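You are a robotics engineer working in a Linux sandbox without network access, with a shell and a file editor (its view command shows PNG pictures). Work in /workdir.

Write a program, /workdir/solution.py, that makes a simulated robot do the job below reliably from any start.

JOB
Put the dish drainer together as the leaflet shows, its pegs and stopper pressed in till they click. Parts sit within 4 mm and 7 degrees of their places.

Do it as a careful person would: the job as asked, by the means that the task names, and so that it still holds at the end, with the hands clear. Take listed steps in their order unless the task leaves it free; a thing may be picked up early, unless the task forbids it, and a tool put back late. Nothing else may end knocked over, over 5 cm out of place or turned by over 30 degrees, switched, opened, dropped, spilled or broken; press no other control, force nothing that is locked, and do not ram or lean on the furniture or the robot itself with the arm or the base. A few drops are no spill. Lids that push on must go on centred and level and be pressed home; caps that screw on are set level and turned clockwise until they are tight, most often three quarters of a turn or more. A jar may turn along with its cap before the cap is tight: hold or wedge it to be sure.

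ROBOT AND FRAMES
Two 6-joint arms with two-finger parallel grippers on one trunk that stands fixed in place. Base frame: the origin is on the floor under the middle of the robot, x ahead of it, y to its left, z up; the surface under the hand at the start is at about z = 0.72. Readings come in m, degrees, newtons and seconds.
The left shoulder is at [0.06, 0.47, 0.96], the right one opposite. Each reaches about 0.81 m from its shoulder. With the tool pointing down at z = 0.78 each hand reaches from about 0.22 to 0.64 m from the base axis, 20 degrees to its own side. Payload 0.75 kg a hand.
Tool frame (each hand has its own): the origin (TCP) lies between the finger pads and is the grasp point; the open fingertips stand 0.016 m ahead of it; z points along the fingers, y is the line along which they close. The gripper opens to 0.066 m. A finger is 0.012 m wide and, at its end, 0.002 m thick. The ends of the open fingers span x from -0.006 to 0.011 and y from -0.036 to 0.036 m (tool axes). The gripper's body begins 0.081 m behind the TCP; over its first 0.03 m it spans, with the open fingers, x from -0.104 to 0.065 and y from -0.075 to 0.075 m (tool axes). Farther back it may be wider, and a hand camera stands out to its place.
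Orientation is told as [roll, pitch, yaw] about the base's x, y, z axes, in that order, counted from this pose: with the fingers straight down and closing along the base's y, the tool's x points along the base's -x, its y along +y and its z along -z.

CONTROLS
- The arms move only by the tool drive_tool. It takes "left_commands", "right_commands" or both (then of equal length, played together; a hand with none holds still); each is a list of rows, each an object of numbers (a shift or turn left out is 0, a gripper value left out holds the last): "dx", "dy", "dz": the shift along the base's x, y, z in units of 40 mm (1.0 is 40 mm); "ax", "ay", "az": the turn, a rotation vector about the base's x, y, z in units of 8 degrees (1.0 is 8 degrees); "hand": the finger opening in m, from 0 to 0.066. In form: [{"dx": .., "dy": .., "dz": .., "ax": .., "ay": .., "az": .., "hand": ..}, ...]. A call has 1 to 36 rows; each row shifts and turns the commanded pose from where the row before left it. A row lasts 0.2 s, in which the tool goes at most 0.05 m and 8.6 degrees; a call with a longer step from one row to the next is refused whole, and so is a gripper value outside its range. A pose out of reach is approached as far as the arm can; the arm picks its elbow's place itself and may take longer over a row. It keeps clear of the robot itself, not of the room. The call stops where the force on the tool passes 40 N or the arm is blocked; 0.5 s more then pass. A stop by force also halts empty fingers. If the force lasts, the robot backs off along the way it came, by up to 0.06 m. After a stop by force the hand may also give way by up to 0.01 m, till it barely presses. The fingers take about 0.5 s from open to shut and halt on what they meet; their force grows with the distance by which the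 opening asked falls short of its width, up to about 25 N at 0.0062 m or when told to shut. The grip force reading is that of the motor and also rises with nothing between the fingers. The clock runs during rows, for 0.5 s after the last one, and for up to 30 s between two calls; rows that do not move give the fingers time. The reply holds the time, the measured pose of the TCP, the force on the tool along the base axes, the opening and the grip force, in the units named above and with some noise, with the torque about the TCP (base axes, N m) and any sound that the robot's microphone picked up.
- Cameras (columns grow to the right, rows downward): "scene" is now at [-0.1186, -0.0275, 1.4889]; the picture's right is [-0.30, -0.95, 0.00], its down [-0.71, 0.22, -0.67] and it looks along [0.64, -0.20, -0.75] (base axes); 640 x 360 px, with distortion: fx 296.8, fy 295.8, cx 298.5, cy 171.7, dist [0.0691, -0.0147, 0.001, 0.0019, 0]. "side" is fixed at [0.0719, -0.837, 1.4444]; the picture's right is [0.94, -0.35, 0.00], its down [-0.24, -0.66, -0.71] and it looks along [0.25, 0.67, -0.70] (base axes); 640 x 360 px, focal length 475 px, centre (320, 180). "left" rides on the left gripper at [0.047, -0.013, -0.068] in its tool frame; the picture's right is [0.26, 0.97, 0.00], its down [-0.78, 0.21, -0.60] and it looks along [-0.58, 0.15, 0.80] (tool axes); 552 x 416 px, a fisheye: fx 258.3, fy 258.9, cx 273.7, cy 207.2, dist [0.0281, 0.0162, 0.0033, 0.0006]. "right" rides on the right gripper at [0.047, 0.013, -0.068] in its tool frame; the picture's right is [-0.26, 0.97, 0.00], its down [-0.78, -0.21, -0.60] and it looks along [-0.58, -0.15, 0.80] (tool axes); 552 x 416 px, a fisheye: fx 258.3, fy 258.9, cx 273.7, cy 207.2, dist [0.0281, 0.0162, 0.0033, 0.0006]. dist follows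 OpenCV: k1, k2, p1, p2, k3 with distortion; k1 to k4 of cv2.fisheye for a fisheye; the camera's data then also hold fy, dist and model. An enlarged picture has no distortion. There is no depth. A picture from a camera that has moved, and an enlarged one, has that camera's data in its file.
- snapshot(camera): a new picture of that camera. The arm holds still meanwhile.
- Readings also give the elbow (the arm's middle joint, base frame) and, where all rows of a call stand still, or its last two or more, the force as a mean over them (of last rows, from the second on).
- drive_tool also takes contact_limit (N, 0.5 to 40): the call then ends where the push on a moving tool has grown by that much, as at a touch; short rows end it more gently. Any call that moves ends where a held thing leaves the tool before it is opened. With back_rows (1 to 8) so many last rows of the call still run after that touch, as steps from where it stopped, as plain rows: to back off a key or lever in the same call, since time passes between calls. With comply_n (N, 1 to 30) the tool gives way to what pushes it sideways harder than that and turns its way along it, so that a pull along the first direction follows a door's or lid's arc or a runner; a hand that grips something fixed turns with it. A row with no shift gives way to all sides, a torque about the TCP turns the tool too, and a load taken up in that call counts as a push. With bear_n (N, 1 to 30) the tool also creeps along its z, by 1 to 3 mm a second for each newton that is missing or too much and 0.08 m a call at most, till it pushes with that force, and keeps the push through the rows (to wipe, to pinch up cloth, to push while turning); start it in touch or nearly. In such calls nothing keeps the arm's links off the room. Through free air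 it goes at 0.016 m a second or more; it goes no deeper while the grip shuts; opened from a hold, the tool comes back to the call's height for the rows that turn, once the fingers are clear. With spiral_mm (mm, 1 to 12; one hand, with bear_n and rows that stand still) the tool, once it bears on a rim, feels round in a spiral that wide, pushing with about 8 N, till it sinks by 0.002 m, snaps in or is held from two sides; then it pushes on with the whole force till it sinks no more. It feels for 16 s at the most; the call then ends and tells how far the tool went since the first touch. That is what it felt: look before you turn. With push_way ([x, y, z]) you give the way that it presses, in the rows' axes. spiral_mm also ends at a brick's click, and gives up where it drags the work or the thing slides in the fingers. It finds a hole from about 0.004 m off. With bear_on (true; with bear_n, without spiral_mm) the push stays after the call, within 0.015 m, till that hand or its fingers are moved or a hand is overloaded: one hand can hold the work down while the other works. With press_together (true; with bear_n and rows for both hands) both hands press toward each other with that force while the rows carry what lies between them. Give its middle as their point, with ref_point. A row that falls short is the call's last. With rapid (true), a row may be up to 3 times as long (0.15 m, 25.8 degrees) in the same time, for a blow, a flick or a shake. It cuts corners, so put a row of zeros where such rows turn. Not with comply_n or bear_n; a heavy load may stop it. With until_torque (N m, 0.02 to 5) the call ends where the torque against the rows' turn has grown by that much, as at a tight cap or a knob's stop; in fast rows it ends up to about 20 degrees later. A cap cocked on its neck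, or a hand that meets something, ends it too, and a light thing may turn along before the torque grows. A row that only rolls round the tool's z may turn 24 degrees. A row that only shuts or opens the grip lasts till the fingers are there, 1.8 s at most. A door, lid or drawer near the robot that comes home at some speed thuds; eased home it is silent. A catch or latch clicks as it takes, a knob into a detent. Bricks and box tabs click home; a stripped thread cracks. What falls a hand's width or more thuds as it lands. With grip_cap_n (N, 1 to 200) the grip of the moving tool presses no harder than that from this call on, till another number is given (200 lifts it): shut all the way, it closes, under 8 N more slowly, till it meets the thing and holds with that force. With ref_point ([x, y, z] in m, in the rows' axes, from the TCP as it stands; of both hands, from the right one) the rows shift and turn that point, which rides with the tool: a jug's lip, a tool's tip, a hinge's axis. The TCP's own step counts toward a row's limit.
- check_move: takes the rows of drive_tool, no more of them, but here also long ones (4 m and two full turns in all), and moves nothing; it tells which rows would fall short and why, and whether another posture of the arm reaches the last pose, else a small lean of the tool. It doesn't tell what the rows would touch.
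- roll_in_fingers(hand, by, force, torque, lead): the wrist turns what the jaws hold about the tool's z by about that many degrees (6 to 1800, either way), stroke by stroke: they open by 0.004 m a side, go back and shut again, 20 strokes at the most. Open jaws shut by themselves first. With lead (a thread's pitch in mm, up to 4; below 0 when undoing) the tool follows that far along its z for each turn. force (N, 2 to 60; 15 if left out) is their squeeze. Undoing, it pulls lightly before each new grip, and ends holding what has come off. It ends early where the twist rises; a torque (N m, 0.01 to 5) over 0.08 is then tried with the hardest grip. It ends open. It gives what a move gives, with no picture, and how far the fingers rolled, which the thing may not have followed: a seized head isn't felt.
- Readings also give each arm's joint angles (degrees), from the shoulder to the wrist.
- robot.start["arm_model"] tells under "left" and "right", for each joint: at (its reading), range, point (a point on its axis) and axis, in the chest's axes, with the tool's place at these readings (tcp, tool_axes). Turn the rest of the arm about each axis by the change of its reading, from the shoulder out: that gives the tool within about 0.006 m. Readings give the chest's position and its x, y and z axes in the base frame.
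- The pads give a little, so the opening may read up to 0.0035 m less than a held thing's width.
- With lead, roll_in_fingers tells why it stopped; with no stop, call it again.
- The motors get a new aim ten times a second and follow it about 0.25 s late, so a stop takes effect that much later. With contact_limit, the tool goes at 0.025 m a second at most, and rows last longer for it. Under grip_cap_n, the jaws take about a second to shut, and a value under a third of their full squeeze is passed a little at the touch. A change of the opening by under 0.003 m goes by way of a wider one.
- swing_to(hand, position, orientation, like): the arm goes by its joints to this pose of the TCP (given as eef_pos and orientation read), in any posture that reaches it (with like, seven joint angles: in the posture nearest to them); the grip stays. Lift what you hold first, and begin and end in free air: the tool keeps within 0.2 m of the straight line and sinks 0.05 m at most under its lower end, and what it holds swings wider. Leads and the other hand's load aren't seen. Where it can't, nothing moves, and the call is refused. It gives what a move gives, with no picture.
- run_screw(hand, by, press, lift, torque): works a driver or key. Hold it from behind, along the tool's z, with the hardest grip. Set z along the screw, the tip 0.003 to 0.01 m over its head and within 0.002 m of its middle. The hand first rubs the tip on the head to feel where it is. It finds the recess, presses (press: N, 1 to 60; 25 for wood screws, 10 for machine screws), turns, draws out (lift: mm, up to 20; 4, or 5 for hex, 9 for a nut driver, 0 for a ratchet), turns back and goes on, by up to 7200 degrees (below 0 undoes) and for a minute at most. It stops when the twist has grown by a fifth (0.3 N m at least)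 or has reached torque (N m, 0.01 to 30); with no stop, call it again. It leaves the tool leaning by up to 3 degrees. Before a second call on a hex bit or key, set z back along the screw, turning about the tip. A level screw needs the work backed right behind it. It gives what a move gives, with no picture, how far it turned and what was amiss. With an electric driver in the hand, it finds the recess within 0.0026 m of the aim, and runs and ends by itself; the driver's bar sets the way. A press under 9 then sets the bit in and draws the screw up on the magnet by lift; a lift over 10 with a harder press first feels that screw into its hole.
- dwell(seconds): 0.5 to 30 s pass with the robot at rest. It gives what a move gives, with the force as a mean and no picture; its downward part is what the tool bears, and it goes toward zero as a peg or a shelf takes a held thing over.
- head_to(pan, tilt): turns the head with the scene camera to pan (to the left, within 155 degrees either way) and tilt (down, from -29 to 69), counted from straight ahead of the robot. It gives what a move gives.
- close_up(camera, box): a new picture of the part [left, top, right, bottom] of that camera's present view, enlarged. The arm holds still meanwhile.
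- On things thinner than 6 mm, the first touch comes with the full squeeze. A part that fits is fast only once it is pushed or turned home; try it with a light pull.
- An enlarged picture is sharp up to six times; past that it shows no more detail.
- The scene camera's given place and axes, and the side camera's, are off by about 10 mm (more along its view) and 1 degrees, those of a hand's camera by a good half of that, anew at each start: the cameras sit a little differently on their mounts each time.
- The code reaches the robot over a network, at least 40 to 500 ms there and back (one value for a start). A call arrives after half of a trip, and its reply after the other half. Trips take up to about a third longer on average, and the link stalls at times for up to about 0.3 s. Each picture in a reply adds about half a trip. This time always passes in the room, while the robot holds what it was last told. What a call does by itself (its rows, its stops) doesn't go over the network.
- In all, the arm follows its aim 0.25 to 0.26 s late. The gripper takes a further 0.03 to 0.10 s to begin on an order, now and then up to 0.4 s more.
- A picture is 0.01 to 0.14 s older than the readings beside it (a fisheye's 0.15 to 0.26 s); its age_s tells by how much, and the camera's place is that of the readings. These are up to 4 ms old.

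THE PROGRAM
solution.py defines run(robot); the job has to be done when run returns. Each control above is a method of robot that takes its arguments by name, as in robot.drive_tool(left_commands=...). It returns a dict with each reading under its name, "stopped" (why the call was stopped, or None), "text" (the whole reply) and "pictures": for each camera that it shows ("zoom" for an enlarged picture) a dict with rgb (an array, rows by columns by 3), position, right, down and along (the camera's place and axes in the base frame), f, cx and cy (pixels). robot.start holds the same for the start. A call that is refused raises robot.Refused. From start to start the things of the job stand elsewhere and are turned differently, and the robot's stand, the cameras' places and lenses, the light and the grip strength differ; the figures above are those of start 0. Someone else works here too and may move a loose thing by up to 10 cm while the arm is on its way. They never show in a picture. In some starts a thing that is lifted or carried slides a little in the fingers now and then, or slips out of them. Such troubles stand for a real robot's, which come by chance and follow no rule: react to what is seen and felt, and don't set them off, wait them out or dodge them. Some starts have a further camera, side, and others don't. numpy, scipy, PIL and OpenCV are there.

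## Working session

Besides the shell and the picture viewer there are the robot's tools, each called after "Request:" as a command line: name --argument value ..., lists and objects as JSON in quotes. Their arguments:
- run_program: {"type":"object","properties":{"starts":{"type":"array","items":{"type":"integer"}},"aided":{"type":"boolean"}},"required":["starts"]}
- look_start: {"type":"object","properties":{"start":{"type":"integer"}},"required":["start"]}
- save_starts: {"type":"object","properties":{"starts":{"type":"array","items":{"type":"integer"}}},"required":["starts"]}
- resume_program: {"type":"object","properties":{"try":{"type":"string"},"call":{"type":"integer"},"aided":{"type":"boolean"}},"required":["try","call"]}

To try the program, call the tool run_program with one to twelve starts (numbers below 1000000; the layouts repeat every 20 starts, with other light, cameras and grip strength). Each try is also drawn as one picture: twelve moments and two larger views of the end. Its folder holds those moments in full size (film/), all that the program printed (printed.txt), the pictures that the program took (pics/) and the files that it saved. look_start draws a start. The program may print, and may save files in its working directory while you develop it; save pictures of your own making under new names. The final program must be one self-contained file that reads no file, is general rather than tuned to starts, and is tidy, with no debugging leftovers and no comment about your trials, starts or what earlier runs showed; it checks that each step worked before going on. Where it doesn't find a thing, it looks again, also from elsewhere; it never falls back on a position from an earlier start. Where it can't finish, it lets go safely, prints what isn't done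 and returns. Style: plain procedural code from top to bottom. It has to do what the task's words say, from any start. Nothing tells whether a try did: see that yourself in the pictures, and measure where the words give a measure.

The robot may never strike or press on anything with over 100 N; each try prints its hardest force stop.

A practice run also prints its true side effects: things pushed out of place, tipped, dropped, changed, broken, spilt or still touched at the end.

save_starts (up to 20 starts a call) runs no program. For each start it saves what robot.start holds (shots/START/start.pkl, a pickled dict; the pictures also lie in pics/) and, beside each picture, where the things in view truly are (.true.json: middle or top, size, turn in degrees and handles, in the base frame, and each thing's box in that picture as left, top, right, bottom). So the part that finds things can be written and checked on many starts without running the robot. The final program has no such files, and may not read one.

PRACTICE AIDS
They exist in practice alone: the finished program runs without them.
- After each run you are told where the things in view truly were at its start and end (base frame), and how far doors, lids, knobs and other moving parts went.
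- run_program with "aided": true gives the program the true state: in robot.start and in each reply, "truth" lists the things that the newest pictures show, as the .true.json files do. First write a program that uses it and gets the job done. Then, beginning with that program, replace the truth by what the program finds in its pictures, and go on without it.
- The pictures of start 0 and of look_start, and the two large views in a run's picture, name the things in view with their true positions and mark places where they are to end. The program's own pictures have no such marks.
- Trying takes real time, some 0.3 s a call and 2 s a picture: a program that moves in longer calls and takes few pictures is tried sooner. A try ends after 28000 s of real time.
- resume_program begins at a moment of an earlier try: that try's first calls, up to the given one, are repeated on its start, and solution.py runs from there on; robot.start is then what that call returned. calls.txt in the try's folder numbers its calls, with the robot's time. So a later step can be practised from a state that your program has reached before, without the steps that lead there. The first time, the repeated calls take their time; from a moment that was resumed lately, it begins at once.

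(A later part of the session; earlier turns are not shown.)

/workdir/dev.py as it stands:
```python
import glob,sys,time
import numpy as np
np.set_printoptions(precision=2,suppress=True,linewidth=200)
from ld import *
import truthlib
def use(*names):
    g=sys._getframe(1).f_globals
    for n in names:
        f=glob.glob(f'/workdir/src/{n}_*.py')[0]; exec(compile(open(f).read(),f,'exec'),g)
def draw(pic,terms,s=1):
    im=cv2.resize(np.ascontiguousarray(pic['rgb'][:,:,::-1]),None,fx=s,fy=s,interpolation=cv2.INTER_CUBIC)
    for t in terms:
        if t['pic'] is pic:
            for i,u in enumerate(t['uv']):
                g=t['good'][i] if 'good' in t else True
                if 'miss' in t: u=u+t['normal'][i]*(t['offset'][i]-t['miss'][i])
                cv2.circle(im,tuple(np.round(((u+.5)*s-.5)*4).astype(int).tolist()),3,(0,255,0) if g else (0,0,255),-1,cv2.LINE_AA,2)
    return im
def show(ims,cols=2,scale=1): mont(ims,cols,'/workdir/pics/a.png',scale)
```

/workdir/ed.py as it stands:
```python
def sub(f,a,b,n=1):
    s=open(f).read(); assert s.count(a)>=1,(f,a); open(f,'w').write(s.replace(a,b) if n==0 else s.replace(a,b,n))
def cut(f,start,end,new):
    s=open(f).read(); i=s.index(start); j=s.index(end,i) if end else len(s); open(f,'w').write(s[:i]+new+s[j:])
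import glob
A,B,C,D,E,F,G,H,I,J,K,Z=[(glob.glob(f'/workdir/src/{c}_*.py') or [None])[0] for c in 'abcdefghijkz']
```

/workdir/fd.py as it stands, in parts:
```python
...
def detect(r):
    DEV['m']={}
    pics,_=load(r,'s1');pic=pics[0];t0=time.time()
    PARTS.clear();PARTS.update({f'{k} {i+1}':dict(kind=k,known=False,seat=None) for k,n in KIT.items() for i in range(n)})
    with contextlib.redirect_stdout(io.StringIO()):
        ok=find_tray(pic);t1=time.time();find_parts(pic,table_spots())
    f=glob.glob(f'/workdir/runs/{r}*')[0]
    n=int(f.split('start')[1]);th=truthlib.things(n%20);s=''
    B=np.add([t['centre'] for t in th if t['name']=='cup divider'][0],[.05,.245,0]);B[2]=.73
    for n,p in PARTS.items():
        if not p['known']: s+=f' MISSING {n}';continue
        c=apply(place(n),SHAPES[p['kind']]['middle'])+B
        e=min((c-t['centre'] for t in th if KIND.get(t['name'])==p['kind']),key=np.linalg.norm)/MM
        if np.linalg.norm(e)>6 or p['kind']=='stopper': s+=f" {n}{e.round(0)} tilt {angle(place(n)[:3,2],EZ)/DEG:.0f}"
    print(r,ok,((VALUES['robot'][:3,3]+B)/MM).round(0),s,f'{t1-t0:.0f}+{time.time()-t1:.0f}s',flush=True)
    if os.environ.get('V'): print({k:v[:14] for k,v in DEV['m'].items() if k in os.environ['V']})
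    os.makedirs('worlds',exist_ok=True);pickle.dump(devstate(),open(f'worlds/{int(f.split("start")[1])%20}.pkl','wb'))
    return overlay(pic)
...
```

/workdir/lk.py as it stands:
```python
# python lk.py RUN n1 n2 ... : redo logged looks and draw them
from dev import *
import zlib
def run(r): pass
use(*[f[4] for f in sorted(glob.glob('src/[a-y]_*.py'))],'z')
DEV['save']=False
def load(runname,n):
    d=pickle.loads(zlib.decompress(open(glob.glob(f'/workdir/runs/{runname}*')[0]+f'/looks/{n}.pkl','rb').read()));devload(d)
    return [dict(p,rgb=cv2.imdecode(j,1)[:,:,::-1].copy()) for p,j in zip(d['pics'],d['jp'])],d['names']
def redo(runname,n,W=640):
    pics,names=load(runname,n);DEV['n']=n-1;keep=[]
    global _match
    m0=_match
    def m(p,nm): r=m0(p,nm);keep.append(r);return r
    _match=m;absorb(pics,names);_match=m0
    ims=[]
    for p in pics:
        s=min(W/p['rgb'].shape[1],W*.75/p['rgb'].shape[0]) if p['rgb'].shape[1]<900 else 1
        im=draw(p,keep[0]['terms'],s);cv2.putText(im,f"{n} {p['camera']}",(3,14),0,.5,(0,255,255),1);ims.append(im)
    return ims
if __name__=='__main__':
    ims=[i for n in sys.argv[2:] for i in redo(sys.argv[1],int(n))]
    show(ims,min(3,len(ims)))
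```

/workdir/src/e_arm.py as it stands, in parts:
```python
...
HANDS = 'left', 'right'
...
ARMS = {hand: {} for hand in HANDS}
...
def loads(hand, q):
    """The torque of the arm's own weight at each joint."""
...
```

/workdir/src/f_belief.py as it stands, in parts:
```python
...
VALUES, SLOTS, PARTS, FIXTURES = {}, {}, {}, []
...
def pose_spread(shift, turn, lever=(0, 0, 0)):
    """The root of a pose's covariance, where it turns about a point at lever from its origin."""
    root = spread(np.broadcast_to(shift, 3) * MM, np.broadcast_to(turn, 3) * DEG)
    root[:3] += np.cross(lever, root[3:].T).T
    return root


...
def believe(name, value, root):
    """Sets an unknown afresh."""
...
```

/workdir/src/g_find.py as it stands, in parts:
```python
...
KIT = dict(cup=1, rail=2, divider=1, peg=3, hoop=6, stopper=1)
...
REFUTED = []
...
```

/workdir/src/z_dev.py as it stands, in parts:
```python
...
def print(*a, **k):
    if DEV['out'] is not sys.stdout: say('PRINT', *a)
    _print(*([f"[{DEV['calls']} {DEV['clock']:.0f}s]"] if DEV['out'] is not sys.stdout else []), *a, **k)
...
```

```bash
cd /workdir; cut -c1-190 runs/017_start201/out.txt | sed -n 1,215p
```

```text
[15 7s] survey 1
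[15 7s] L1 s:tray=316/350 odd 0.7   0.0s
[15 7s] surveyed; missing [] unsure ['tray', 'cup 1', 'divider 1', 'hoop 1', 'hoop 2', 'hoop 3', 'hoop 4', 'hoop 5', 'hoop 6', 'stopper 1']
[17 51s] L2 l:leftfinger1=117/123 l:leftfinger-1=121/123 odd 0.7 l0.0mm/0.00  0.2s
[17 51s] L3 l:tray=332/350 odd 1.2 l12.0mm/3.51  0.2s
[19 56s] L4 l:leftfinger1=105/123 l:leftfinger-1=117/123 odd 0.7 l0.3mm/0.06  0.1s
[19 56s] L5 l:tray=344/350 odd 0.8 l1.5mm/0.59  0.1s
[21 62s] L6 l:leftfinger1=122/123 l:leftfinger-1=79/123 odd 1.6 l0.4mm/0.05  0.1s
[21 62s] L7 l:tray=334/350 odd 0.6 l1.1mm/0.40  0.1s
[24 75s] L8 r:rightfinger1=118/123 r:rightfinger-1=102/122 odd 1.3 r0.0mm/0.00  0.2s
[24 75s] L9 r:tray=318/350 odd 1.7 r14.4mm/3.78  0.2s
[26 80s] L10 r:rightfinger1=115/123 r:rightfinger-1=112/123 odd 0.6 r0.2mm/0.04  0.1s
[26 80s] L11 r:tray=333/350 odd 0.6 r2.1mm/0.17  0.1s
[28 86s] L12 r:rightfinger1=112/123 r:rightfinger-1=118/123 odd 0.8 r0.5mm/0.05  0.1s
[28 86s] L13 r:tray=317/350 odd 1.0 r2.1mm/0.81  0.1s
[29 93s] ===== ('stopper', 0)
[30 93s] L14 s:cup1=246/350 odd 0.3   0.1s
[31 93s] L15 s:rail1=343/350 odd 0.2   0.0s
[32 93s] L16 s:rail2=312/350 odd 0.2   0.0s
[33 93s] L17 s:stopper1=90/102 odd 1.1   0.0s
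[33 93s] INSPECT cup 1 [  30.4  -258.11    3.37] [-0.01  0.    1.  ]
[35 104s] inspected True [  -5.49 -279.67   47.83] [0.85 0.52 0.03]
[35 104s] INSPECT divider 1 [ -30.02 -315.23    0.02] [ 0. -0.  1.]
[37 114s] inspected True [ -50.11 -285.67   -0.01] [-0.03  0.    1.  ]
[37 114s] INSPECT hoop 1 [106.   281.43   0.04] [ 0.03 -0.01  1.  ]
[39 124s] inspected True [101.63 285.54  -0.29] [ 0.01 -0.    1.  ]
[39 124s] INSPECT hoop 2 [ 67.78 281.25   0.04] [ 0.03 -0.    1.  ]
[41 130s] inspected True [ -5.89 293.87  -0.08] [-0.   -0.01  1.  ]
[41 130s] INSPECT hoop 3 [ 30.41 281.48   0.07] [ 0.02 -0.01  1.  ]
[42 130s] inspected True [-40.21 296.3   -0.33] [-0.01 -0.02  1.  ]
[42 130s] INSPECT hoop 4 [-45.16 282.09  -0.01] [ 0.01 -0.02  1.  ]
[44 140s] inspected False [-45.16 282.09  -0.01] [ 0.01 -0.02  1.  ]
[44 140s] INSPECT hoop 5 [-83.84 281.69   0.03] [ 0.02 -0.02  1.  ]
[46 147s] inspected True [-83.38 287.66   0.05] [-0.   -0.01  1.  ]
[46 147s] INSPECT hoop 6 [ -7.45 281.19  -0.03] [-0.   -0.01  1.  ]
[48 155s] inspected True [ 28.67 290.21  -0.2 ] [-0.   -0.01  1.  ]
[48 155s] INSPECT stopper 1 [-214.09 -353.96   23.75] [ 0.74 -0.6  -0.29]
[50 162s] inspected True [-196.65 -370.84   -2.98] [-0.02 -0.03  1.  ]
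[64 177s] survey 2
[64 177s] surveyed; missing [] unsure ['tray']
[64 177s] PICK right stopper 1 cost 0.2 [ 0.  0. 19.] z [-0.07 -0.03 -1.  ] at [-196.65 -370.84   -2.98] axis [-0.02 -0.03  1.  ]
[67 194s] L18 r:stopper1=83/94 s:stopper1=75/100 odd 1.6 r2.8mm/0.35  0.2s
[69 199s] L19 r:stopper1=73/88 odd 0.8 r0.5mm/0.07  0.1s
[70 204s] peck [ 0.29  0.3  -1.22]
[71 204s] L20 r:stopper1=57/68 odd 0.7 r0.6mm/0.03  0.1s
[72 206s] fingers right 0 -> 14.0
[74 210s] L21 r:stopper1=43/57 odd 0.4 r0.1mm/0.02  0.1s
[74 210s] held 
[74 210s] ===== ('stopper', 0)
[74 210s] INSERT right stopper 1 z [-0.09 -0.06 -0.99] q [45. 51. 67.  6. 68. -3.]
[79 224s] L22 r:tray=27/33 r:stopper1=56/57 s:tray=186/284 s:stopper1=66/70 l:tray=106/188 l:stopper1=84/108 odd 2.7 l7.1mm/2.02 r3.5mm/0.41  1.1s
[79 224s] held [-3.1  1.4 21.3] tilt [0.5 0.1]
[80 231s] peck [ 0.1 -0.8  9.3] tilt [0.  0.1]
[83 231s] L23 r:tray=19/35 r:stopper1=56/57 s:tray=164/262 s:stopper1=65/68 l:tray=96/183 l:stopper1=87/106 odd 1.1 l1.4mm/0.26 r0.2mm/0.10  0.3s
[83 231s] held [ 0.4 -0.7  9.9] tilt [ 0.  -0.2]
[84 238s] peck [-0.   0.4  3.1] tilt [0.1 0. ]
[87 238s] L24 r:tray=12/26 r:stopper1=49/56 s:tray=157/247 s:stopper1=56/67 l:tray=99/173 l:stopper1=56/74 odd 1.1 l0.9mm/0.14 r0.3mm/0.06  0.3s
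[87 238s] held [-0.   0.3  3.1] tilt [ 0.4 -0.1]
[88 243s] drive_tool HEARD snap STOPPED None
[88 243s] push 1.0 [-0.5  0.1 -0.2] tilt [0.1 0. ] [1.0, 1.9, 9.9]
[92 245s] L25 r:tray=10/14 r:stopper1=55/55 s:tray=162/268 s:stopper1=65/66 l:tray=103/169 l:stopper1=62/72 odd 1.7 l0.9mm/0.16 r0.3mm/0.09  0.3s
[92 245s] held [-0.3 -0.2  0.1] tilt [-0.2 -0.3]
[93 249s] fingers right 29 -> 29.1
[94 252s] SEATED stopper 1 [0. 0. 0.] tilt [0. 0.] tray [0.2 0.2] -0.1
[94 252s] ===== ('rail', 0)
[95 252s] L26 s:cup1=51/88 odd 3.0   0.1s
[96 252s] L27 s:rail1=342/350 odd 0.3   0.1s
[97 252s] L28 s:rail2=320/350 odd 0.3   0.1s
[97 252s] PICK left rail 1 cost 0.4 [ 0.   0.  12.5] z [ 0.  0. -1.] at [-166.13  134.78    0.51] axis [-0. -0.  1.]
[101 265s] L29 l:rail2=228/350 l:rail1=193/279 s:rail1=301/312 odd 2.2 l4.5mm/0.48 hoop 5:HIDDEN 1.1s
[103 270s] L30 l:rail1=186/277 odd 0.7 l0.3mm/0.07  0.2s
[104 275s] peck [ 0.71 -1.68  0.58]
[105 275s] L31 l:rail1=162/277 odd 0.8 l0.7mm/0.10  0.2s
[106 278s] fingers left 0 -> 23.2
[108 281s] L32 l:rail1=176/240 odd 0.3 l0.2mm/0.05  0.2s
[108 281s] held 
[108 281s] ===== ('rail', 0)
[108 281s] INSERT left rail 1 z [ 0. -0. -1.] q [-50.  53.  63.   0.  66.  44.]
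[113 296s] L33 l:tray=211/230 l:rail1=203/241 s:tray=274/320 s:rail1=263/266 r:tray=203/350 r:rail1=230/274 odd 3.6 l1.9mm/0.37 r2.4mm/1.57  0.9s
[113 296s] held [ 0.9 -0.7 22.2  0.3 -0.7 23.4] tilt [-0.2  0.3]
[114 302s] peck [-0.2  1.1 12.7  0.   1.1 12.1] tilt [ 0.3 -0.2]
[117 302s] L34 l:tray=202/226 l:rail1=212/242 s:tray=172/301 s:rail1=263/267 r:tray=136/328 r:rail1=206/270 odd 1.4 l0.4mm/0.06 r0.4mm/0.02  1.8s
[117 302s] held [ 0.7  0.6 12.9  0.7  0.6 12.6] tilt [ 0.3 -0.1]
[118 311s] peck [-0.3  1.3  3.3 -0.4  1.3  2.8] tilt [ 0.  -0.1]
[121 311s] L35 l:tray=160/226 l:rail1=211/241 s:tray=112/251 s:rail1=140/143 r:tray=160/332 r:rail1=116/143 odd 1.2 l0.1mm/0.01 r0.3mm/0.04  1.7s
[121 311s] held [0.3 0.6 3.1 0.3 0.6 2.9] tilt [ 0.1 -0. ]
[122 317s] push 1.0 [-0.2  1.1 -0.3 -0.3  1.1 -0.4] tilt [ 0.1 -0. ] [-0.8, 1.9, 9.3]
[123 319s] push 3.0 [-0.2  0.9 -0.3 -0.1  0.9 -0.4] tilt [ 0.1 -0. ] [-2.2, 2.5, 10.7]
[127 321s] L36 l:tray=140/225 l:rail1=215/242 s:tray=109/247 s:rail1=132/138 r:tray=159/332 r:rail1=119/139 odd 0.9 l0.2mm/0.01 r0.1mm/0.02  1.4s
[127 321s] held [ 0.4  0.5 -0.5  0.4  0.5 -0.3] tilt [0.1 0.1]
[128 326s] fingers left 40 -> 40.5
[132 330s] L37 l:tray=199/350 l:rail1=247/266 s:tray=195/350 s:rail1=230/236 r:tray=166/350 r:rail1=211/216 odd 1.7 l0.3mm/0.09 r0.6mm/0.15  1.6s
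[132 330s] SEATED rail 1 [ 0.5  0.5 -0.5  0.4  0.5 -0.4] tilt [-0.5  0. ] tray [0.3 0.1] 0.1
[132 330s] ===== ('rail', 1)
[133 330s] L38 s:cup1=155/200 odd 1.7   0.1s
[134 330s] L39 s:rail2=343/350 odd 0.8   0.1s
[134 330s] PICK left rail 2 cost 1.4 [ 0.   15.   14.64] z [-0.02 -0.5  -0.87] at [-165.48 -134.99    0.13] axis [-0. -0.  1.]
[137 340s] L40 l:rail1=46/47 l:stopper1=110/112 l:rail2=210/298 s:stopper1=50/51 s:rail2=270/277 odd 2.4 l1.3mm/0.24  0.3s
[139 344s] L41 l:rail2=206/301 odd 0.9 l0.6mm/0.15  0.2s
[140 349s] peck [ 0.44 -0.3   0.51]
[141 349s] L42 l:rail2=222/290 odd 0.3 l0.3mm/0.07  0.2s
[142 352s] fingers left 0 -> 23.6
[144 355s] L43 l:rail2=192/230 odd 1.2 l0.1mm/0.03  0.2s
[144 355s] held 
[144 355s] ===== ('rail', 1)
[144 355s] INSERT left rail 2 z [-0.03 -0.49 -0.87] q [-33.  56.  62. -33.  54.  78.]
[150 374s] L44 l:tray=141/211 l:rail2=192/261 s:tray=280/350 s:rail2=252/252 r:tray=214/350 r:rail2=308/350 odd 2.7 l1.1mm/0.29 r2.3mm/0.71  0.4s
[150 374s] held [-0.7 -0.1 25.2  1.8 -0.1 22.6] tilt [ 1.4 -0.6]
[151 381s] peck [ 0.7 -0.6 12.7  0.9 -0.6 13.1] tilt [-0.1  0.1]
[154 381s] L45 l:tray=141/219 l:rail2=206/259 s:tray=202/350 s:rail2=247/252 r:tray=226/350 r:rail2=328/350 odd 1.2 l0.3mm/0.04 r0.2mm/0.02  0.4s
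[154 381s] held [ 1.3 -1.4 12.9  2.  -1.4 13.4] tilt [0.1 0.1]
[155 388s] peck [-0.8 -2.9  7.1 -0.5 -2.9  8.6] tilt [0.2 0.4]
[156 392s] peck [-0.6 -4.3  5.8 -1.3 -4.3  7.2] tilt [-0.1  0.4]
[159 392s] L46 l:tray=150/198 l:rail2=219/269 s:tray=186/350 s:rail2=180/251 r:tray=223/350 r:rail2=330/350 odd 1.7 l0.4mm/0.11 r0.1mm/0.03  0.4s
[159 392s] held [ 0.2 -5.1  5.6  0.5 -5.1  9.1] tilt [-0.4  0.9]
[160 399s] peck [-0.3 -1.7  5.5 -0.5 -1.7  6.5] tilt [-0.2  0.2]
[161 403s] peck [-0.8 -2.1  3.6 -0.8 -2.1  5. ] tilt [0.4 0.4]
[164 403s] L47 l:tray=126/188 l:rail2=216/279 s:tray=187/350 s:rail2=165/197 r:tray=225/350 r:rail2=320/350 odd 3.6 l0.2mm/0.06 r0.1mm/0.03  0.4s
[164 403s] held [-0.  -3.5  1.   0.6 -3.4  9.2] tilt [0.2 2.1]
[165 410s] peck [-0.7 -2.   4.3 -0.7 -2.   5.6] tilt [0.2 0.4]
[168 410s] L48 l:tray=121/167 l:rail2=205/253 s:tray=191/350 s:rail2=175/203 r:tray=237/350 r:rail2=317/350 odd 3.1 l0.3mm/0.07 r0.1mm/0.05  0.4s
[168 410s] held [-0.1 -3.8  1.9  0.7 -3.6  9.4] tilt [0.3 1.9]
[169 417s] peck [-0.8 -2.   4.8 -0.5 -2.   5.9] tilt [0.2 0.3]
[172 417s] L49 l:tray=124/176 l:rail2=215/253 s:tray=192/350 s:rail2=175/208 r:tray=233/350 r:rail2=322/350 odd 2.9 l0.1mm/0.03 r0.0mm/0.02  0.4s
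[172 417s] held [ 0.  -3.4  2.7  0.7 -3.3  9.4] tilt [0.2 1.7]
[173 424s] peck [-0.9  0.3  4.6 -0.1  0.3  5.5] tilt [0.2 0.2]
[176 424s] L50 l:tray=133/177 l:rail2=212/253 s:tray=188/350 s:rail2=165/208 r:tray=251/350 r:rail2=311/350 odd 2.6 l0.1mm/0.04 r0.1mm/0.01  0.4s
[176 424s] held [ 0.1 -1.   2.8  0.7 -1.   8.9] tilt [0.1 1.6]
[177 430s] peck [-0.9 -1.4  3.5  0.  -1.4  5.1] tilt [-0.   0.4]
[180 430s] L51 l:tray=139/176 l:rail2=219/255 s:tray=183/350 s:rail2=160/197 r:tray=259/350 r:rail2=315/350 odd 3.4 l0.4mm/0.04 r0.1mm/0.02  0.4s
[180 430s] held [ 0.2 -2.7  1.2  0.7 -2.6  9.3] tilt [-0.1  2.1]
[181 437s] peck [-0.7 -0.1  4.7 -0.3 -0.1  5.7] tilt [0.1 0.3]
[184 437s] L52 l:tray=139/182 l:rail2=221/254 s:tray=173/350 s:rail2=168/211 r:tray=262/350 r:rail2=316/350 odd 3.5 l0.2mm/0.06 r0.2mm/0.02  0.4s
[184 437s] held [ 0.3 -1.7  2.2  0.3 -1.6  9.6] tilt [0.  1.9]
[185 444s] peck [-0.4 -1.3  4.4 -0.2 -1.3  5.1] tilt [0.1 0.2]
[188 444s] L53 l:tray=146/186 l:rail2=235/257 s:tray=166/350 s:rail2=169/211 r:tray=255/350 r:rail2=308/350 odd 3.9 l0.2mm/0.05 r0.0mm/0.02  0.5s
[188 444s] held [ 0.2 -2.5  1.8  0.7 -2.4  9.6] tilt [0.1 2. ]
[189 451s] peck [-0.5 -2.1  4.2 -0.8 -2.1  5.4] tilt [0.1 0.3]
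[192 451s] L54 l:tray=136/190 l:rail2=229/259 s:tray=159/350 s:rail2=170/211 r:tray=271/350 r:rail2=314/350 odd 3.4 l0.2mm/0.07 r0.0mm/0.01  0.5s
[192 451s] held [ 0.4 -3.6  1.8 -0.3 -3.4  9.6] tilt [-0.  2.]
[193 458s] peck [-0.2 -1.9  4.8 -0.6 -1.9  5.9] tilt [0.  0.3]
[196 458s] L55 l:tray=148/194 l:rail2=230/260 s:tray=162/350 s:rail2=175/221 r:tray=263/350 r:rail2=316/350 odd 3.4 l0.3mm/0.08 r0.1mm/0.01  0.5s
[196 458s] held [ 0.2 -3.3  2.2  0.8 -3.2  9.9] tilt [0.2 2. ]
[196 458s] PRINT Trouble: the rail 2 does not find its way in
[196 458s] RECOVER
[198 471s] ===== ('rail', 1)
[198 471s] INSERT left rail 2 z [-0.02 -0.27 -0.96] q [-37.  60.  49. -15.  65.  63.]
[203 480s] L56 l:tray=165/215 l:rail2=220/257 s:tray=166/350 s:rail2=263/263 r:tray=252/350 r:rail2=315/350 odd 2.0 l0.3mm/0.12 r0.7mm/0.20  0.4s
[203 480s] held [ 1.3 -0.9 22.4  0.7 -0.9 23.3] tilt [0.6 0.2]
[204 486s] peck [-0.4  1.1  9.2 -0.8  1.1  8.7] tilt [ 0.  -0.1]
[207 486s] L57 l:tray=149/218 l:rail2=245/260 s:tray=178/350 s:rail2=193/262 r:tray=271/350 r:rail2=311/350 odd 1.8 l0.2mm/0.04 r0.5mm/0.05  0.4s
[207 486s] held [ 0.6  0.3  9.4 -0.   0.3  8.8] tilt [-0.1 -0.1]
[208 493s] peck [-0.4 -2.5  4.1 -0.3 -2.5  5.9] tilt [-0.1  0.4]
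[209 497s] peck [-0.4 -2.   4.4 -0.2 -2.   5.5] tilt [0.1 0.3]
[212 497s] L58 l:tray=141/194 l:rail2=232/261 s:tray=168/350 s:rail2=174/213 r:tray=264/350 r:rail2=320/350 odd 3.6 l0.3mm/0.05 r0.1mm/0.03  0.4s
[212 497s] held [ 0.4 -3.2  1.6  0.6 -3.1  9.6] tilt [0.  2.1]
[213 504s] peck [-0.5 -1.5  4.7  0.  -1.4  6.5] tilt [0.1 0.5]
[214 508s] peck [-0.6 -2.3  4.2 -0.5 -2.3  5.8] tilt [0.  0.4]
[217 508s] L59 l:tray=139/199 l:rail2=240/263 s:tray=177/350 s:rail2=171/214 r:tray=262/350 r:rail2=330/349 odd 3.3 l0.2mm/0.07 r0.1mm/0.02  0.4s
[217 508s] held [ 0.3 -3.5  1.7  0.4 -3.4  9.8] tilt [0.1 2.1]
[218 515s] peck [-0.8 -1.8  5.3 -0.1 -1.8  7. ] tilt [0.2 0.5]
[219 520s] peck [-0.7 -1.6  3.8  0.  -1.5  5.5] tilt [0.2 0.4]
[222 520s] L60 l:tray=147/211 l:rail2=251/263 s:tray=181/350 s:rail2=170/211 r:tray=260/350 r:rail2=332/349 odd 3.4 l0.2mm/0.03 r0.1mm/0.02  0.4s
[222 520s] held [ 0.4 -3.3  1.3  0.8 -3.1  9.8] tilt [0.1 2.2]
[223 527s] peck [-0.9  0.6  2.7 -0.1  0.6  3.3] tilt [0.4 0.2]
[226 527s] L61 l:tray=113/212 l:rail2=253/263 s:tray=178/350 s:rail2=137/164 r:tray=264/350 r:rail2=320/335 odd 1.6 l0.1mm/0.07 r0.0mm/0.01  0.4s
[226 527s] held [ 0.3 -0.3  1.7  0.7 -0.2  5.4] tilt [0.4 1. ]
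[227 532s] push 1.0 [ 0.2  0.5  1.3 -0.1  0.5  1.1] tilt [-0. -0.] [-17.1, 13.2, 5.4]
[228 534s] push 3.0 [0.5 0.4 1.4 0.1 0.4 1. ] tilt [-0.  -0.1] [-17.5, 13.1, 11.8]
[232 536s] L62 l:tray=121/214 l:rail2=252/267 s:tray=182/350 s:rail2=138/146 r:tray=263/350 r:rail2=316/332 odd 1.0 l0.2mm/0.05 r0.0mm/0.01  0.4s
[232 536s] held [ 0.4 -0.3  1.6  0.7 -0.3  1.3] tilt [ 0.  -0.1]
[233 540s] fingers left 40 -> 39.9
[237 544s] L63 l:tray=229/350 l:rail2=247/280 s:tray=206/350 s:rail2=234/248 r:tray=270/350 r:rail2=287/345 odd 1.5 l0.9mm/0.18 r0.1mm/0.01  0.4s
[237 544s] SEATED rail 2 [ 0.1 -0.2  1.3  0.4 -0.2  0.9] tilt [-0.3 -0.1] tray [ 0.5 -0.2] 0.1
[237 544s] ===== ('hoop', 0)
[238 544s] L64 s:cup1=106/137 odd 1.0   0.2s
[238 544s] PICK left hoop 5 cost 0.5 [ 0.  0. 95.] z [-0.34 -0.16 -0.93] at [-83.38 287.66   0.05] axis [-0.   -0.01  1.  ]
[241 552s] L65 l:hoop4=54/72 l:hoop3=54/105 l:hoop5=177/206 s:hoop4=144/175 s:hoop3=72/203 s:hoop5=195/229 odd 7.0 l0.8mm/0.04 hoop 4:HIDDEN hoop 3:AMISS hoop 5:HIDDEN 1.7s
[241 552s] L66 l:hoop4=46/50 l:hoop3=15/26 l:hoop5=175/206 s:hoop4=163/201 s:hoop3=168/204 s:hoop5=194/229 odd 7.5 l1.9mm/0.66  1.7s
[243 560s] L67 l:hoop5=153/208 odd 0.4 l0.2mm/0.04  0.2s
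[244 564s] peck [-0.8   1.11 -0.84]
[245 564s] L68 l:hoop5=156/194 odd 0.5 l0.3mm/0.02  0.1s
[246 569s] peck [-0.04  0.28  0.7 ]
[247 569s] L69 l:hoop5=160/192 odd 0.4 l0.1mm/0.01  0.1s
[248 572s] fingers left 0 -> 3.5
[250 575s] L70 l:hoop5=97/111 odd 0.5 l0.2mm/0.07  0.1s
[250 575s] held 
[250 575s] ===== ('hoop', 0)
[250 575s] INSERT left hoop 5 z [ 0.17 -0.34 -0.92] q [-49.  53.  51.  -6.  56. -44.]
[256 596s] L71 l:tray=191/350 l:rail1=221/238 l:rail2=210/232 l:hoop5=98/113 s:tray=232/350 s:rail1=238/245 s:rail2=196/210 s:hoop5=95/104 r:tray=151/345 r:rail1=215/228 r:rail2=182/184 r:ho
[256 596s] held [-2.2  1.  38.2 -2.2  0.6 38.9] tilt [-0.4 -0.2]
[257 606s] peck [-1.5  1.2 25.2 -1.5  0.7 24.5] tilt [ 0.4 -0.2]
[260 606s] L72 l:tray=175/313 l:rail1=203/214 l:rail2=185/198 l:hoop5=90/111 s:tray=237/350 s:rail1=221/228 s:rail2=173/183 s:hoop5=98/105 r:tray=141/328 r:rail1=206/220 r:rail2=148/149 r:ho
[260 606s] held [-1.1  1.4 25.4 -1.1  1.3 24.9] tilt [ 0.3 -0.2]
[261 616s] peck [-1.1  0.2 17.7 -1.1 -0.2 17.5] tilt [ 0.1 -0.2]
[264 616s] L73 l:tray=181/297 l:rail1=192/200 l:rail2=172/184 l:hoop5=90/104 s:tray=228/350 s:rail1=213/216 s:rail2=162/174 s:hoop5=95/103 r:tray=133/328 r:rail1=186/201 r:rail2=141/143 r:ho
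[264 616s] held [-0.6  0.2 17.6 -0.6 -0.2 17.6] tilt [ 0.  -0.1]
[265 624s] push 1.0 [-1.1  0.1 11.6 -1.1 -0.2 11.6] tilt [ 0. -0.] [2.4, -3.1, 2.8]
[266 627s] push 1.0 [-1.3 -0.2  0.7 -1.3 -0.6  0.8] tilt [-0.1  0. ] [-1.8, 1.7, 6.8]
[267 630s] push 3.0 [-1.2 -0.9  0.7 -1.2 -1.2  0.7] tilt [-0.   0.1] [-7.6, 8.2, 7.0]
[271 631s] L74 l:tray=171/287 l:rail1=186/188 l:rail2=76/121 l:hoop5=77/87 s:tray=208/350 s:rail1=207/210 s:rail2=100/107 s:hoop5=76/84 r:tray=127/310 r:rail1=193/209 r:rail2=126/130 r:hoop5
[271 631s] held [ 0.1 -0.2 -0.1  0.1 -0.3  0.5] tilt [-0.3  0.2]
[272 638s] fingers left 21 -> 20.6
[276 642s] L75 l:tray=194/350 l:rail1=282/294 l:rail2=154/163 l:hoop5=155/201 s:tray=247/350 s:rail1=230/240 s:rail2=178/192 s:hoop5=94/109 r:tray=164/350 r:rail1=209/219 r:rail2=177/180 r:h
[276 642s] SEATED hoop 5 [-0.4 -0.2 -0.1 -0.4 -0.3  0.3] tilt [-0.2  1.6] tray [ 0.5 -0.2] 0.1
[276 642s] ===== ('hoop', 1)
[277 642s] L76 s:cup1=152/200 odd 1.9   0.1s
[277 642s] PICK left hoop 4 cost 0.3 [ 0.  0. 95.] z [-0.22 -0.17 -0.96] at [-45.29 282.29  -2.29] axis [ 0.05 -0.01  1.  ]
[280 653s] L77 l:hoop3=29/36 l:hoop2=75/165 l:hoop4=32/32 s:hoop3=199/227 s:hoop2=75/204 s:hoop4=198/228 odd 3.0 l0.5mm/0.29 hoop 3:HIDDEN hoop 2:AMISS hoop 4:HIDDEN 1.5s
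[280 653s] L78 l:hoop3=41/48 l:hoop2=79/172 l:hoop4=45/46 s:hoop3=198/227 s:hoop2=47/179 s:hoop4=198/229 odd 2.3 l0.0mm/0.00 hoop 3:HIDDEN hoop 2:AMISS hoop 4:HIDDEN 1.5s
[280 653s] L79 l:hoop3=27/33 l:hoop4=16/16 s:hoop3=199/228 s:hoop4=198/229 odd 1.6 l1.8mm/0.48  0.2s
[282 660s] L80 l:hoop4=48/50 odd 0.3 l0.5mm/0.11  0.1s
[283 665s] peck [-0.01 -0.26  0.69]
[284 665s] L81 l:hoop4=51/54 odd 0.5 l0.2mm/0.16  0.1s
[285 667s] fingers left 0 -> 3.4
```

```bash
cd /workdir; cat > sv.py <<'E'
from lk import *
ims=[]
for r in sys.argv[1:]:
    pics,_=load(r,'s1');ims.append(np.ascontiguousarray(pics[0]['rgb'][:,:,::-1]));print(ims[-1].shape)
cv2.imwrite('pics/a.png',cv2.resize(ims[0],None,fx=.75,fy=.75,interpolation=cv2.INTER_AREA))
E
python sv.py 017_start200; cut -c1-150 runs/017_start200/out.txt | grep -v ' L[0-9]' | head -60
```

```text
(1022, 2190, 3)
[15 6s] survey 1
[15 6s] surveyed; missing ['rail 2'] unsure ['tray', 'cup 1', 'rail 2', 'divider 1', 'hoop 1', 'hoop 2', 'hoop 3', 'hoop 4', 'hoop 5', 'hoop 6', 'stop
[29 82s] ===== ('stopper', 0)
[32 82s] INSPECT cup 1 [  -5.06 -424.32   -2.11] [-0.01 -0.11  0.99]
[34 91s] inspected True [  -6.04 -425.94   -4.65] [-0.01 -0.09  1.  ]
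[34 91s] INSPECT divider 1 [ -50.57 -245.16    0.  ] [ 0. -0.  1.]
[36 96s] inspected True [ -37.09 -283.7    -0.01] [-0.01 -0.01  1.  ]
[36 96s] INSPECT hoop 1 [ 69.47 281.24  -0.05] [ 0.01 -0.01  1.  ]
[38 105s] inspected False [ 69.47 281.24  -0.05] [ 0.01 -0.01  1.  ]
[38 105s] INSPECT hoop 2 [107.49 281.26  -0.02] [ 0.02 -0.01  1.  ]
[39 105s] inspected False [107.49 281.26  -0.02] [ 0.02 -0.01  1.  ]
[39 105s] INSPECT hoop 3 [ 31.39 280.99   0.06] [ 0.01 -0.01  1.  ]
[40 105s] inspected False [ 31.39 280.99   0.06] [ 0.01 -0.01  1.  ]
[40 105s] INSPECT hoop 4 [-45.21 280.84   0.07] [ 0.01 -0.01  1.  ]
[42 115s] inspected False [-45.21 280.84   0.07] [ 0.01 -0.01  1.  ]
[42 115s] INSPECT hoop 5 [ -6.5  281.38   0.01] [ 0.   -0.02  1.  ]
[44 120s] inspected False [ -6.5  281.38   0.01] [ 0.   -0.02  1.  ]
[44 120s] INSPECT hoop 6 [-82.65 281.29   0.  ] [ 0.   -0.02  1.  ]
[45 120s] inspected False [-82.65 281.29   0.  ] [ 0.   -0.02  1.  ]
[45 120s] INSPECT stopper 1 [-119.4  -425.58   -2.74] [-0.01  0.02  1.  ]
[47 131s] inspected True [-118.46 -433.85  -10.79] [-0.  0.  1.]
[61 146s] survey 2
[61 146s] surveyed; missing [] unsure ['tray', 'rail 2', 'hoop 5', 'hoop 6']
[61 146s] INSPECT rail 2 [ 74.67 271.15  16.46] [ 0.99 -0.06  0.12]
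[63 187s] inspected False [ 74.67 271.15  16.46] [ 0.99 -0.06  0.12]
[63 187s] INSPECT hoop 5 [112.41 344.66   8.35] [ 0.09 -0.99 -0.13]
[64 187s] inspected False [112.41 344.66   8.35] [ 0.09 -0.99 -0.13]
[64 187s] INSPECT hoop 6 [ 60.3  294.99   2.39] [1.   0.07 0.03]
[65 187s] inspected False [ 60.3  294.99   2.39] [1.   0.07 0.03]
[78 201s] survey 3
[78 201s] surveyed; missing ['rail 2'] unsure ['tray', 'hoop 6']
[78 201s] INSPECT hoop 6 [ 60.73 292.71   2.41] [1.   0.1  0.03]
[80 242s] inspected True [ 82.77 245.39   0.  ] [ 0.01 -0.    1.  ]
[80 242s] PICK right stopper 1 cost 0.2 [ 0.  0. 19.] z [-0.1  -0.03 -0.99] at [-118.46 -433.85  -10.79] axis [-0.  0.  1.]
[86 255s] peck [-0.36 -0.29 -0.35]
[88 257s] fingers right 0 -> 14.1
[90 260s] held 
[90 260s] ===== ('stopper', 0)
[90 260s] INSERT right stopper 1 z [-0.09 -0.07 -0.99] q [43. 35. 99. -2. 52. 11.]
[96 278s] held [-1.5 -0.6 21.1] tilt [1.4 0.4]
[97 283s] peck [-0.6  0.  11.4] tilt [ 0.1 -0.1]
[100 283s] held [-0.9 -0.6 11.5] tilt [ 0.5 -0.1]
[101 288s] peck [-0.5  0.2  3. ] tilt [ 0.1 -0.1]
[104 288s] held [-0.6 -0.5  3.1] tilt [0.3 0. ]
[105 292s] drive_tool HEARD snap STOPPED None
[105 292s] push 1.0 [-0.3  0.7  0.1] tilt [ 0.3 -0. ] [-0.4, -1.1, 9.2]
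[109 294s] held [-0.5 -0.2  0.1] tilt [0.7 0.6]
[110 296s] fingers right 29 -> 28.8
[111 300s] SEATED stopper 1 [0. 0. 0.] tilt [0. 0.] tray [-0.1 -0. ] 0.0
[111 300s] ===== ('rail', 0)
[113 300s] PICK left rail 1 cost 0.8 [ 0.    0.   13.21] z [-0.05 -0.17 -0.98] at [-182.52  234.28    1.77] axis [ 0.04 -0.    1.  ]
[120 318s] peck [ 1.12 -1.27  0.73]
[122 322s] peck [ 1.16  0.26 -0.38]
[124 324s] fingers left 0 -> 23.3
[126 327s] held 
[126 327s] ===== ('rail', 0)
[126 327s] INSERT left rail 1 z [-0.02 -0.17 -0.99] q [-58.  57.  56.  -5.  58.  30.]
[131 340s] held [ 3.1  1.9 20.5  4.3  1.9 20.2] tilt [-1.  -0.1]
[132 345s] peck [ 0.   0.2 11.4  1.   0.2 11.3] tilt [-0. -0.]
[135 345s] held [-0.4 -0.2 11.5  0.2 -0.2 11.6] tilt [0.1 0. ]
```

View /workdir/pics/a.png

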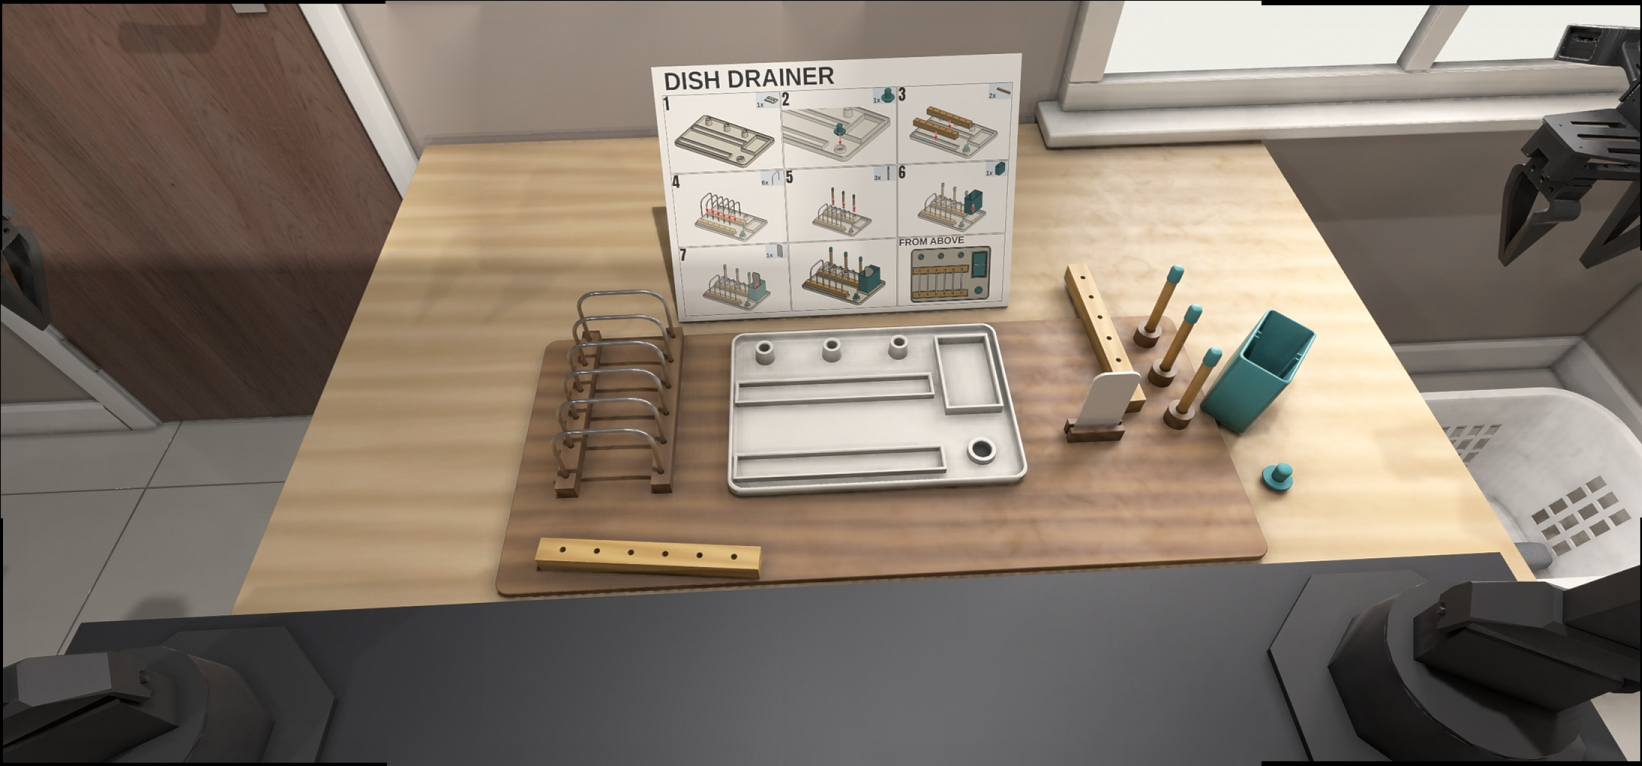

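```bash
cd /workdir; cp -r src src_017; python - <<'E'
from ed import *
sub('fd.py',"""    PARTS.clear();PARTS.update({f'{k} {i+1}':dict(kind=k,known=False,seat=None) for k,n in KIT.items() for i in range(n)})""",
"""    PARTS.clear();PARTS.update({n:dict(kind=n.split()[0],known=False,sure=False,seat=None) for n in ['tray']+[f'{k} {i+1}' for k,n in KIT.items() for i in range(n)]})
    believe('tray',np.eye(4),pose_spread(0,0));REFUTED.clear();FIXTURES.clear()
    for h in HANDS: ARMS[h].update(failed=[],unsure=False,grip=None,calibrated=True,aim_known=True)""")
sub('fd.py',"        if not p['known']: s+=","        if n=='tray': continue\n        if not p['known']: s+=")
sub('fd.py',"    os.makedirs('worlds'","    if os.environ.get('W'): os.makedirs('worlds'")
E
cat fda.sh; python - <<'E'
import pickle,zlib,collections
L=pickle.loads(zlib.decompress(open('/workdir/runs/017_start201/log.pkl','rb').read()))
print(collections.Counter(n for n,a,b in L))
E
ls runs/017_start201/pics | sed 's/.*_//' | sort | uniq -c; ls runs/017_start201/pics | sed -n 100,130p | tr '\n' ' '
(V=cup,rail,stopper,divider,hoop python fd.py 017_start200 016_start102 016_start103 016_start107 016_start108 016_start109 >o1.txt 2>&1 & V=cup,rail,stopper,divider,hoop python fd.py 017_start201 016_start110 016_start112 016_start114 016_start116 016_start119 > o2.txt 2>&1; wait); cat o1.txt o2.txt
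```

```text
(V=$V OMP_NUM_THREADS=1 python fd.py 016_start102 016_start103 016_start107 016_start108 016_start109 > o1.txt &  V=$V OMP_NUM_THREADS=1 python fd.py 016_start110 016_start112 016_start114 016_start116 016_start119 > o2.txt; wait); cat o1.txt o2.txt | tr -d "',"| cut -c1-420
Counter({'drive_tool': 195, 'close_up': 193, 'look': 186, 'follow': 160, 'snapshot': 86, 'swing_to': 2, 'head_to': 1})
     82 left.json
     82 left.png
      6 right.json
      6 right.png
      1 scene.json
      1 scene.png
      1 side.json
      1 side.png
    193 zoom.json
    193 zoom.png
088_zoom.png 090_right.json 090_right.png 094_right.json 094_right.png 098_zoom.json 098_zoom.png 099_zoom.json 099_zoom.png 100_zoom.json 100_zoom.png 103_zoom.json 103_zoom.png 104_zoom.json 104_zoom.png 105_zoom.json 105_zoom.png 107_zoom.json 107_zoom.png 108_zoom.json 108_zoom.png 109_zoom.json 109_zoom.png 113_zoom.json 113_zoom.png 114_zoom.json 114_zoom.png 115_zoom.json 115_zoom.png 118_zoom.json 118_zoom.png [0 0s] L1 s:tray=350/350 odd 0.5   0.1s
017_start200 None [14.  0. -7.]  MISSING rail 2 stopper 1[-1.  1.  1.] tilt 1 7+43s
{'cup': [75, 64, 49, 26, 75, 36, 30, 28, 43, 26, 25, 21], 'rail': [93, 44, 44, 44, 46, 19, 43, 40, 38, 44, 37, 4], 'divider': [59, 54, 74, 74, 53, 76, 59, 48, 54, 44, 33, 58], 'hoop': [59, 62, 59, 63, 70, 68, 59, 68, 60, 62, 29, 34, 60, 35], 'stopper': [70, 1, 1, 2, 6, 13, 1, 5, 5, 10, 4, 3, 30, 34]}
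[0 0s] L2 s:tray=350/350 odd 1.8   0.1s
016_start102 None [13.  7.  8.]  stopper 1[ 0. -1.  0.] tilt 49 1+26s
{'cup': [91], 'rail': [92, 99], 'divider': [69, 100], 'hoop': [62, 60, 59, 60, 67, 66, 45, 25, 45, 64, 59, 39, 67, 32], 'stopper': [75, 1, 4, 42, 3, 4, 5, 1, 2, 1, 1, 1, 88]}
[0 0s] L3 s:tray=346/350 odd 0.7   0.1s
016_start103 None [-17.   5.  -0.]  cup 1[-5.  2.  5.] tilt 5 stopper 1[ 2. -0.  1.] tilt 3 3+45s
{'cup': [56, 37, 56, 22, 24, 63, 37, 36, 19, 18, 23, 17], 'rail': [86, 87], 'divider': [96], 'hoop': [68, 63, 66, 65, 71, 68, 56, 37, 67, 69, 71, 36, 37, 39], 'stopper': [78, 47, 5, 1, 17, 2, 15, 4, 8, 3, 5, 1, 42, 37]}
[0 0s] L4 s:tray=349/350 odd 1.2   0.1s
016_start107 None [-4.  5.  1.]  stopper 1[ 0.  0. -0.] tilt 113 4+44s
{'cup': [75, 79, 80, 25, 26, 32, 34, 27, 26, 26, 24, 34], 'rail': [99, 71, 58, 41, 30, 42, 41, 55, 29, 39, 48, 37], 'divider': [64, 74, 100], 'hoop': [62, 64, 61, 62, 71, 68, 57, 62, 58, 31, 60, 63, 25, 31], 'stopper': [32, 1, 23, 4, 1, 2, 20, 2, 2, 1, 1, 2, 30, 26]}
[0 0s] L5 s:tray=346/350 odd 1.7   0.1s
016_start108 None [ -8. -16.  14.]  stopper 1[ 1. -0. -1.] tilt 52 3+29s
{'cup': [97], 'rail': [100, 98], 'divider': [100], 'hoop': [67, 63, 62, 62, 73, 72, 32, 66, 70, 60, 70, 16, 28, 61], 'stopper': [1, 45, 30, 16, 1, 21, 5, 9, 15, 15, 1, 1, 77, 77]}
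[0 0s] L6 s:tray=337/350 odd 1.1   0.1s
016_start109 None [ -7.  -3. -11.]  stopper 1[ 1. -0.  0.] tilt 3 2+26s
{'cup': [79, 78, 67, 31, 80], 'rail': [84, 60, 43, 36, 44, 36, 35, 59, 37, 36, 36, 35], 'divider': [69, 20, 54, 89, 88, 38, 47, 41, 49, 71, 58, 42], 'hoop': [65, 64, 73, 60, 60, 72, 33, 73, 16, 71, 65, 37, 57, 18], 'stopper': [87]}
[0 0s] L1 s:tray=314/350 odd 0.7   0.1s
017_start201 None [-11.  -3. -12.]  divider 1[ 51. -71.   0.] tilt 0 stopper 1[-1.  0.  1.] tilt 1 7+44s
{'cup': [65, 68, 29, 23, 30, 33, 33, 39, 31, 32, 25, 24], 'rail': [97, 91], 'divider': [54, 56, 38, 32, 62, 34, 66, 64, 33, 38, 39, 24], 'hoop': [68, 67, 67, 59, 76, 74, 42, 35, 34, 74, 68, 63, 63, 38], 'stopper': [72, 4, 1, 1, 1, 3, 4, 3, 4, 4, 4, 4, 51, 59]}
[0 0s] L2 s:tray=350/350 odd 1.6   0.1s
016_start110 None [-7.  9.  2.]  stopper 1[ 0.  0. -1.] tilt 113 3+44s
{'cup': [78, 76, 46, 49, 69, 39, 41, 77, 29, 27, 41, 28], 'rail': [78, 90, 78, 61, 29, 43, 19, 79, 59, 14, 30, 18], 'divider': [40, 96], 'hoop': [63, 61, 62, 63, 68, 34, 25, 65, 26, 57, 38, 36, 36, 34], 'stopper': [45, 1, 1, 43, 1, 10, 8, 3, 12, 3, 1, 1, 50, 1]}
[0 0s] L3 s:tray=344/350 odd 0.5   0.1s
016_start112 None [-4.  1. -9.]  stopper 1[ 1. -0. -0.] tilt 46 3+33s
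{'cup': [67, 35, 43, 66, 23, 17, 13, 22, 23, 34, 23, 17], 'rail': [86, 80, 62, 58, 17, 16, 29, 21, 80, 13, 33, 47], 'divider': [98], 'hoop': [67, 66, 67, 70, 71, 71, 70, 60, 70, 67, 46, 32, 52, 3], 'stopper': [12, 41, 1, 45, 13, 1, 13, 6, 1, 1, 1, 1, 80]}
[0 0s] L4 s:tray=345/350 odd 0.6   0.1s
016_start114 None [-0.  2. -0.]  divider 1[ 43. -99.   0.] tilt 0 stopper 1[1. 0. 0.] tilt 96 2+47s
{'cup': [84], 'rail': [96, 38, 83], 'divider': [64, 69, 74, 57, 65, 40, 38, 43, 50, 53, 41, 68], 'hoop': [67, 62, 67, 67, 71, 72, 67, 39, 68, 69, 68, 68, 55, 68], 'stopper': [67, 1, 5, 11, 1, 8, 5, 2, 1, 1, 1, 1, 58, 59]}
[0 0s] L5 s:tray=339/350 odd 1.9   0.3s
016_start116 None [-14.  11.   6.]  stopper 1[ 1. -0. -1.] tilt 51 2+30s
{'cup': [79, 55, 81], 'rail': [86, 97], 'divider': [99], 'hoop': [65, 66, 68, 62, 72, 70, 20, 26, 66, 66, 68, 64, 71, 33], 'stopper': [19, 47, 9, 1, 1, 40, 3, 4, 4, 4, 2, 4, 86]}
[0 0s] L6 s:tray=330/350 odd 0.6   0.1s
016_start119 None [-5.  6. 10.]  stopper 1[ 2. -1. -1.] tilt 108 5+38s
{'cup': [78, 76, 79, 25, 31, 34, 30, 24, 27, 40, 30, 30], 'rail': [60, 49, 39, 46, 85, 63, 24, 33, 49, 46, 43, 39], 'divider': [75, 76, 51, 75, 76, 65, 93], 'hoop': [65, 61, 64, 73, 67, 75, 47, 63, 39, 74, 31, 57, 34, 53], 'stopper': [71, 51, 41, 4, 45, 1, 17, 6, 15, 32, 41, 4, 33, 27]}
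```

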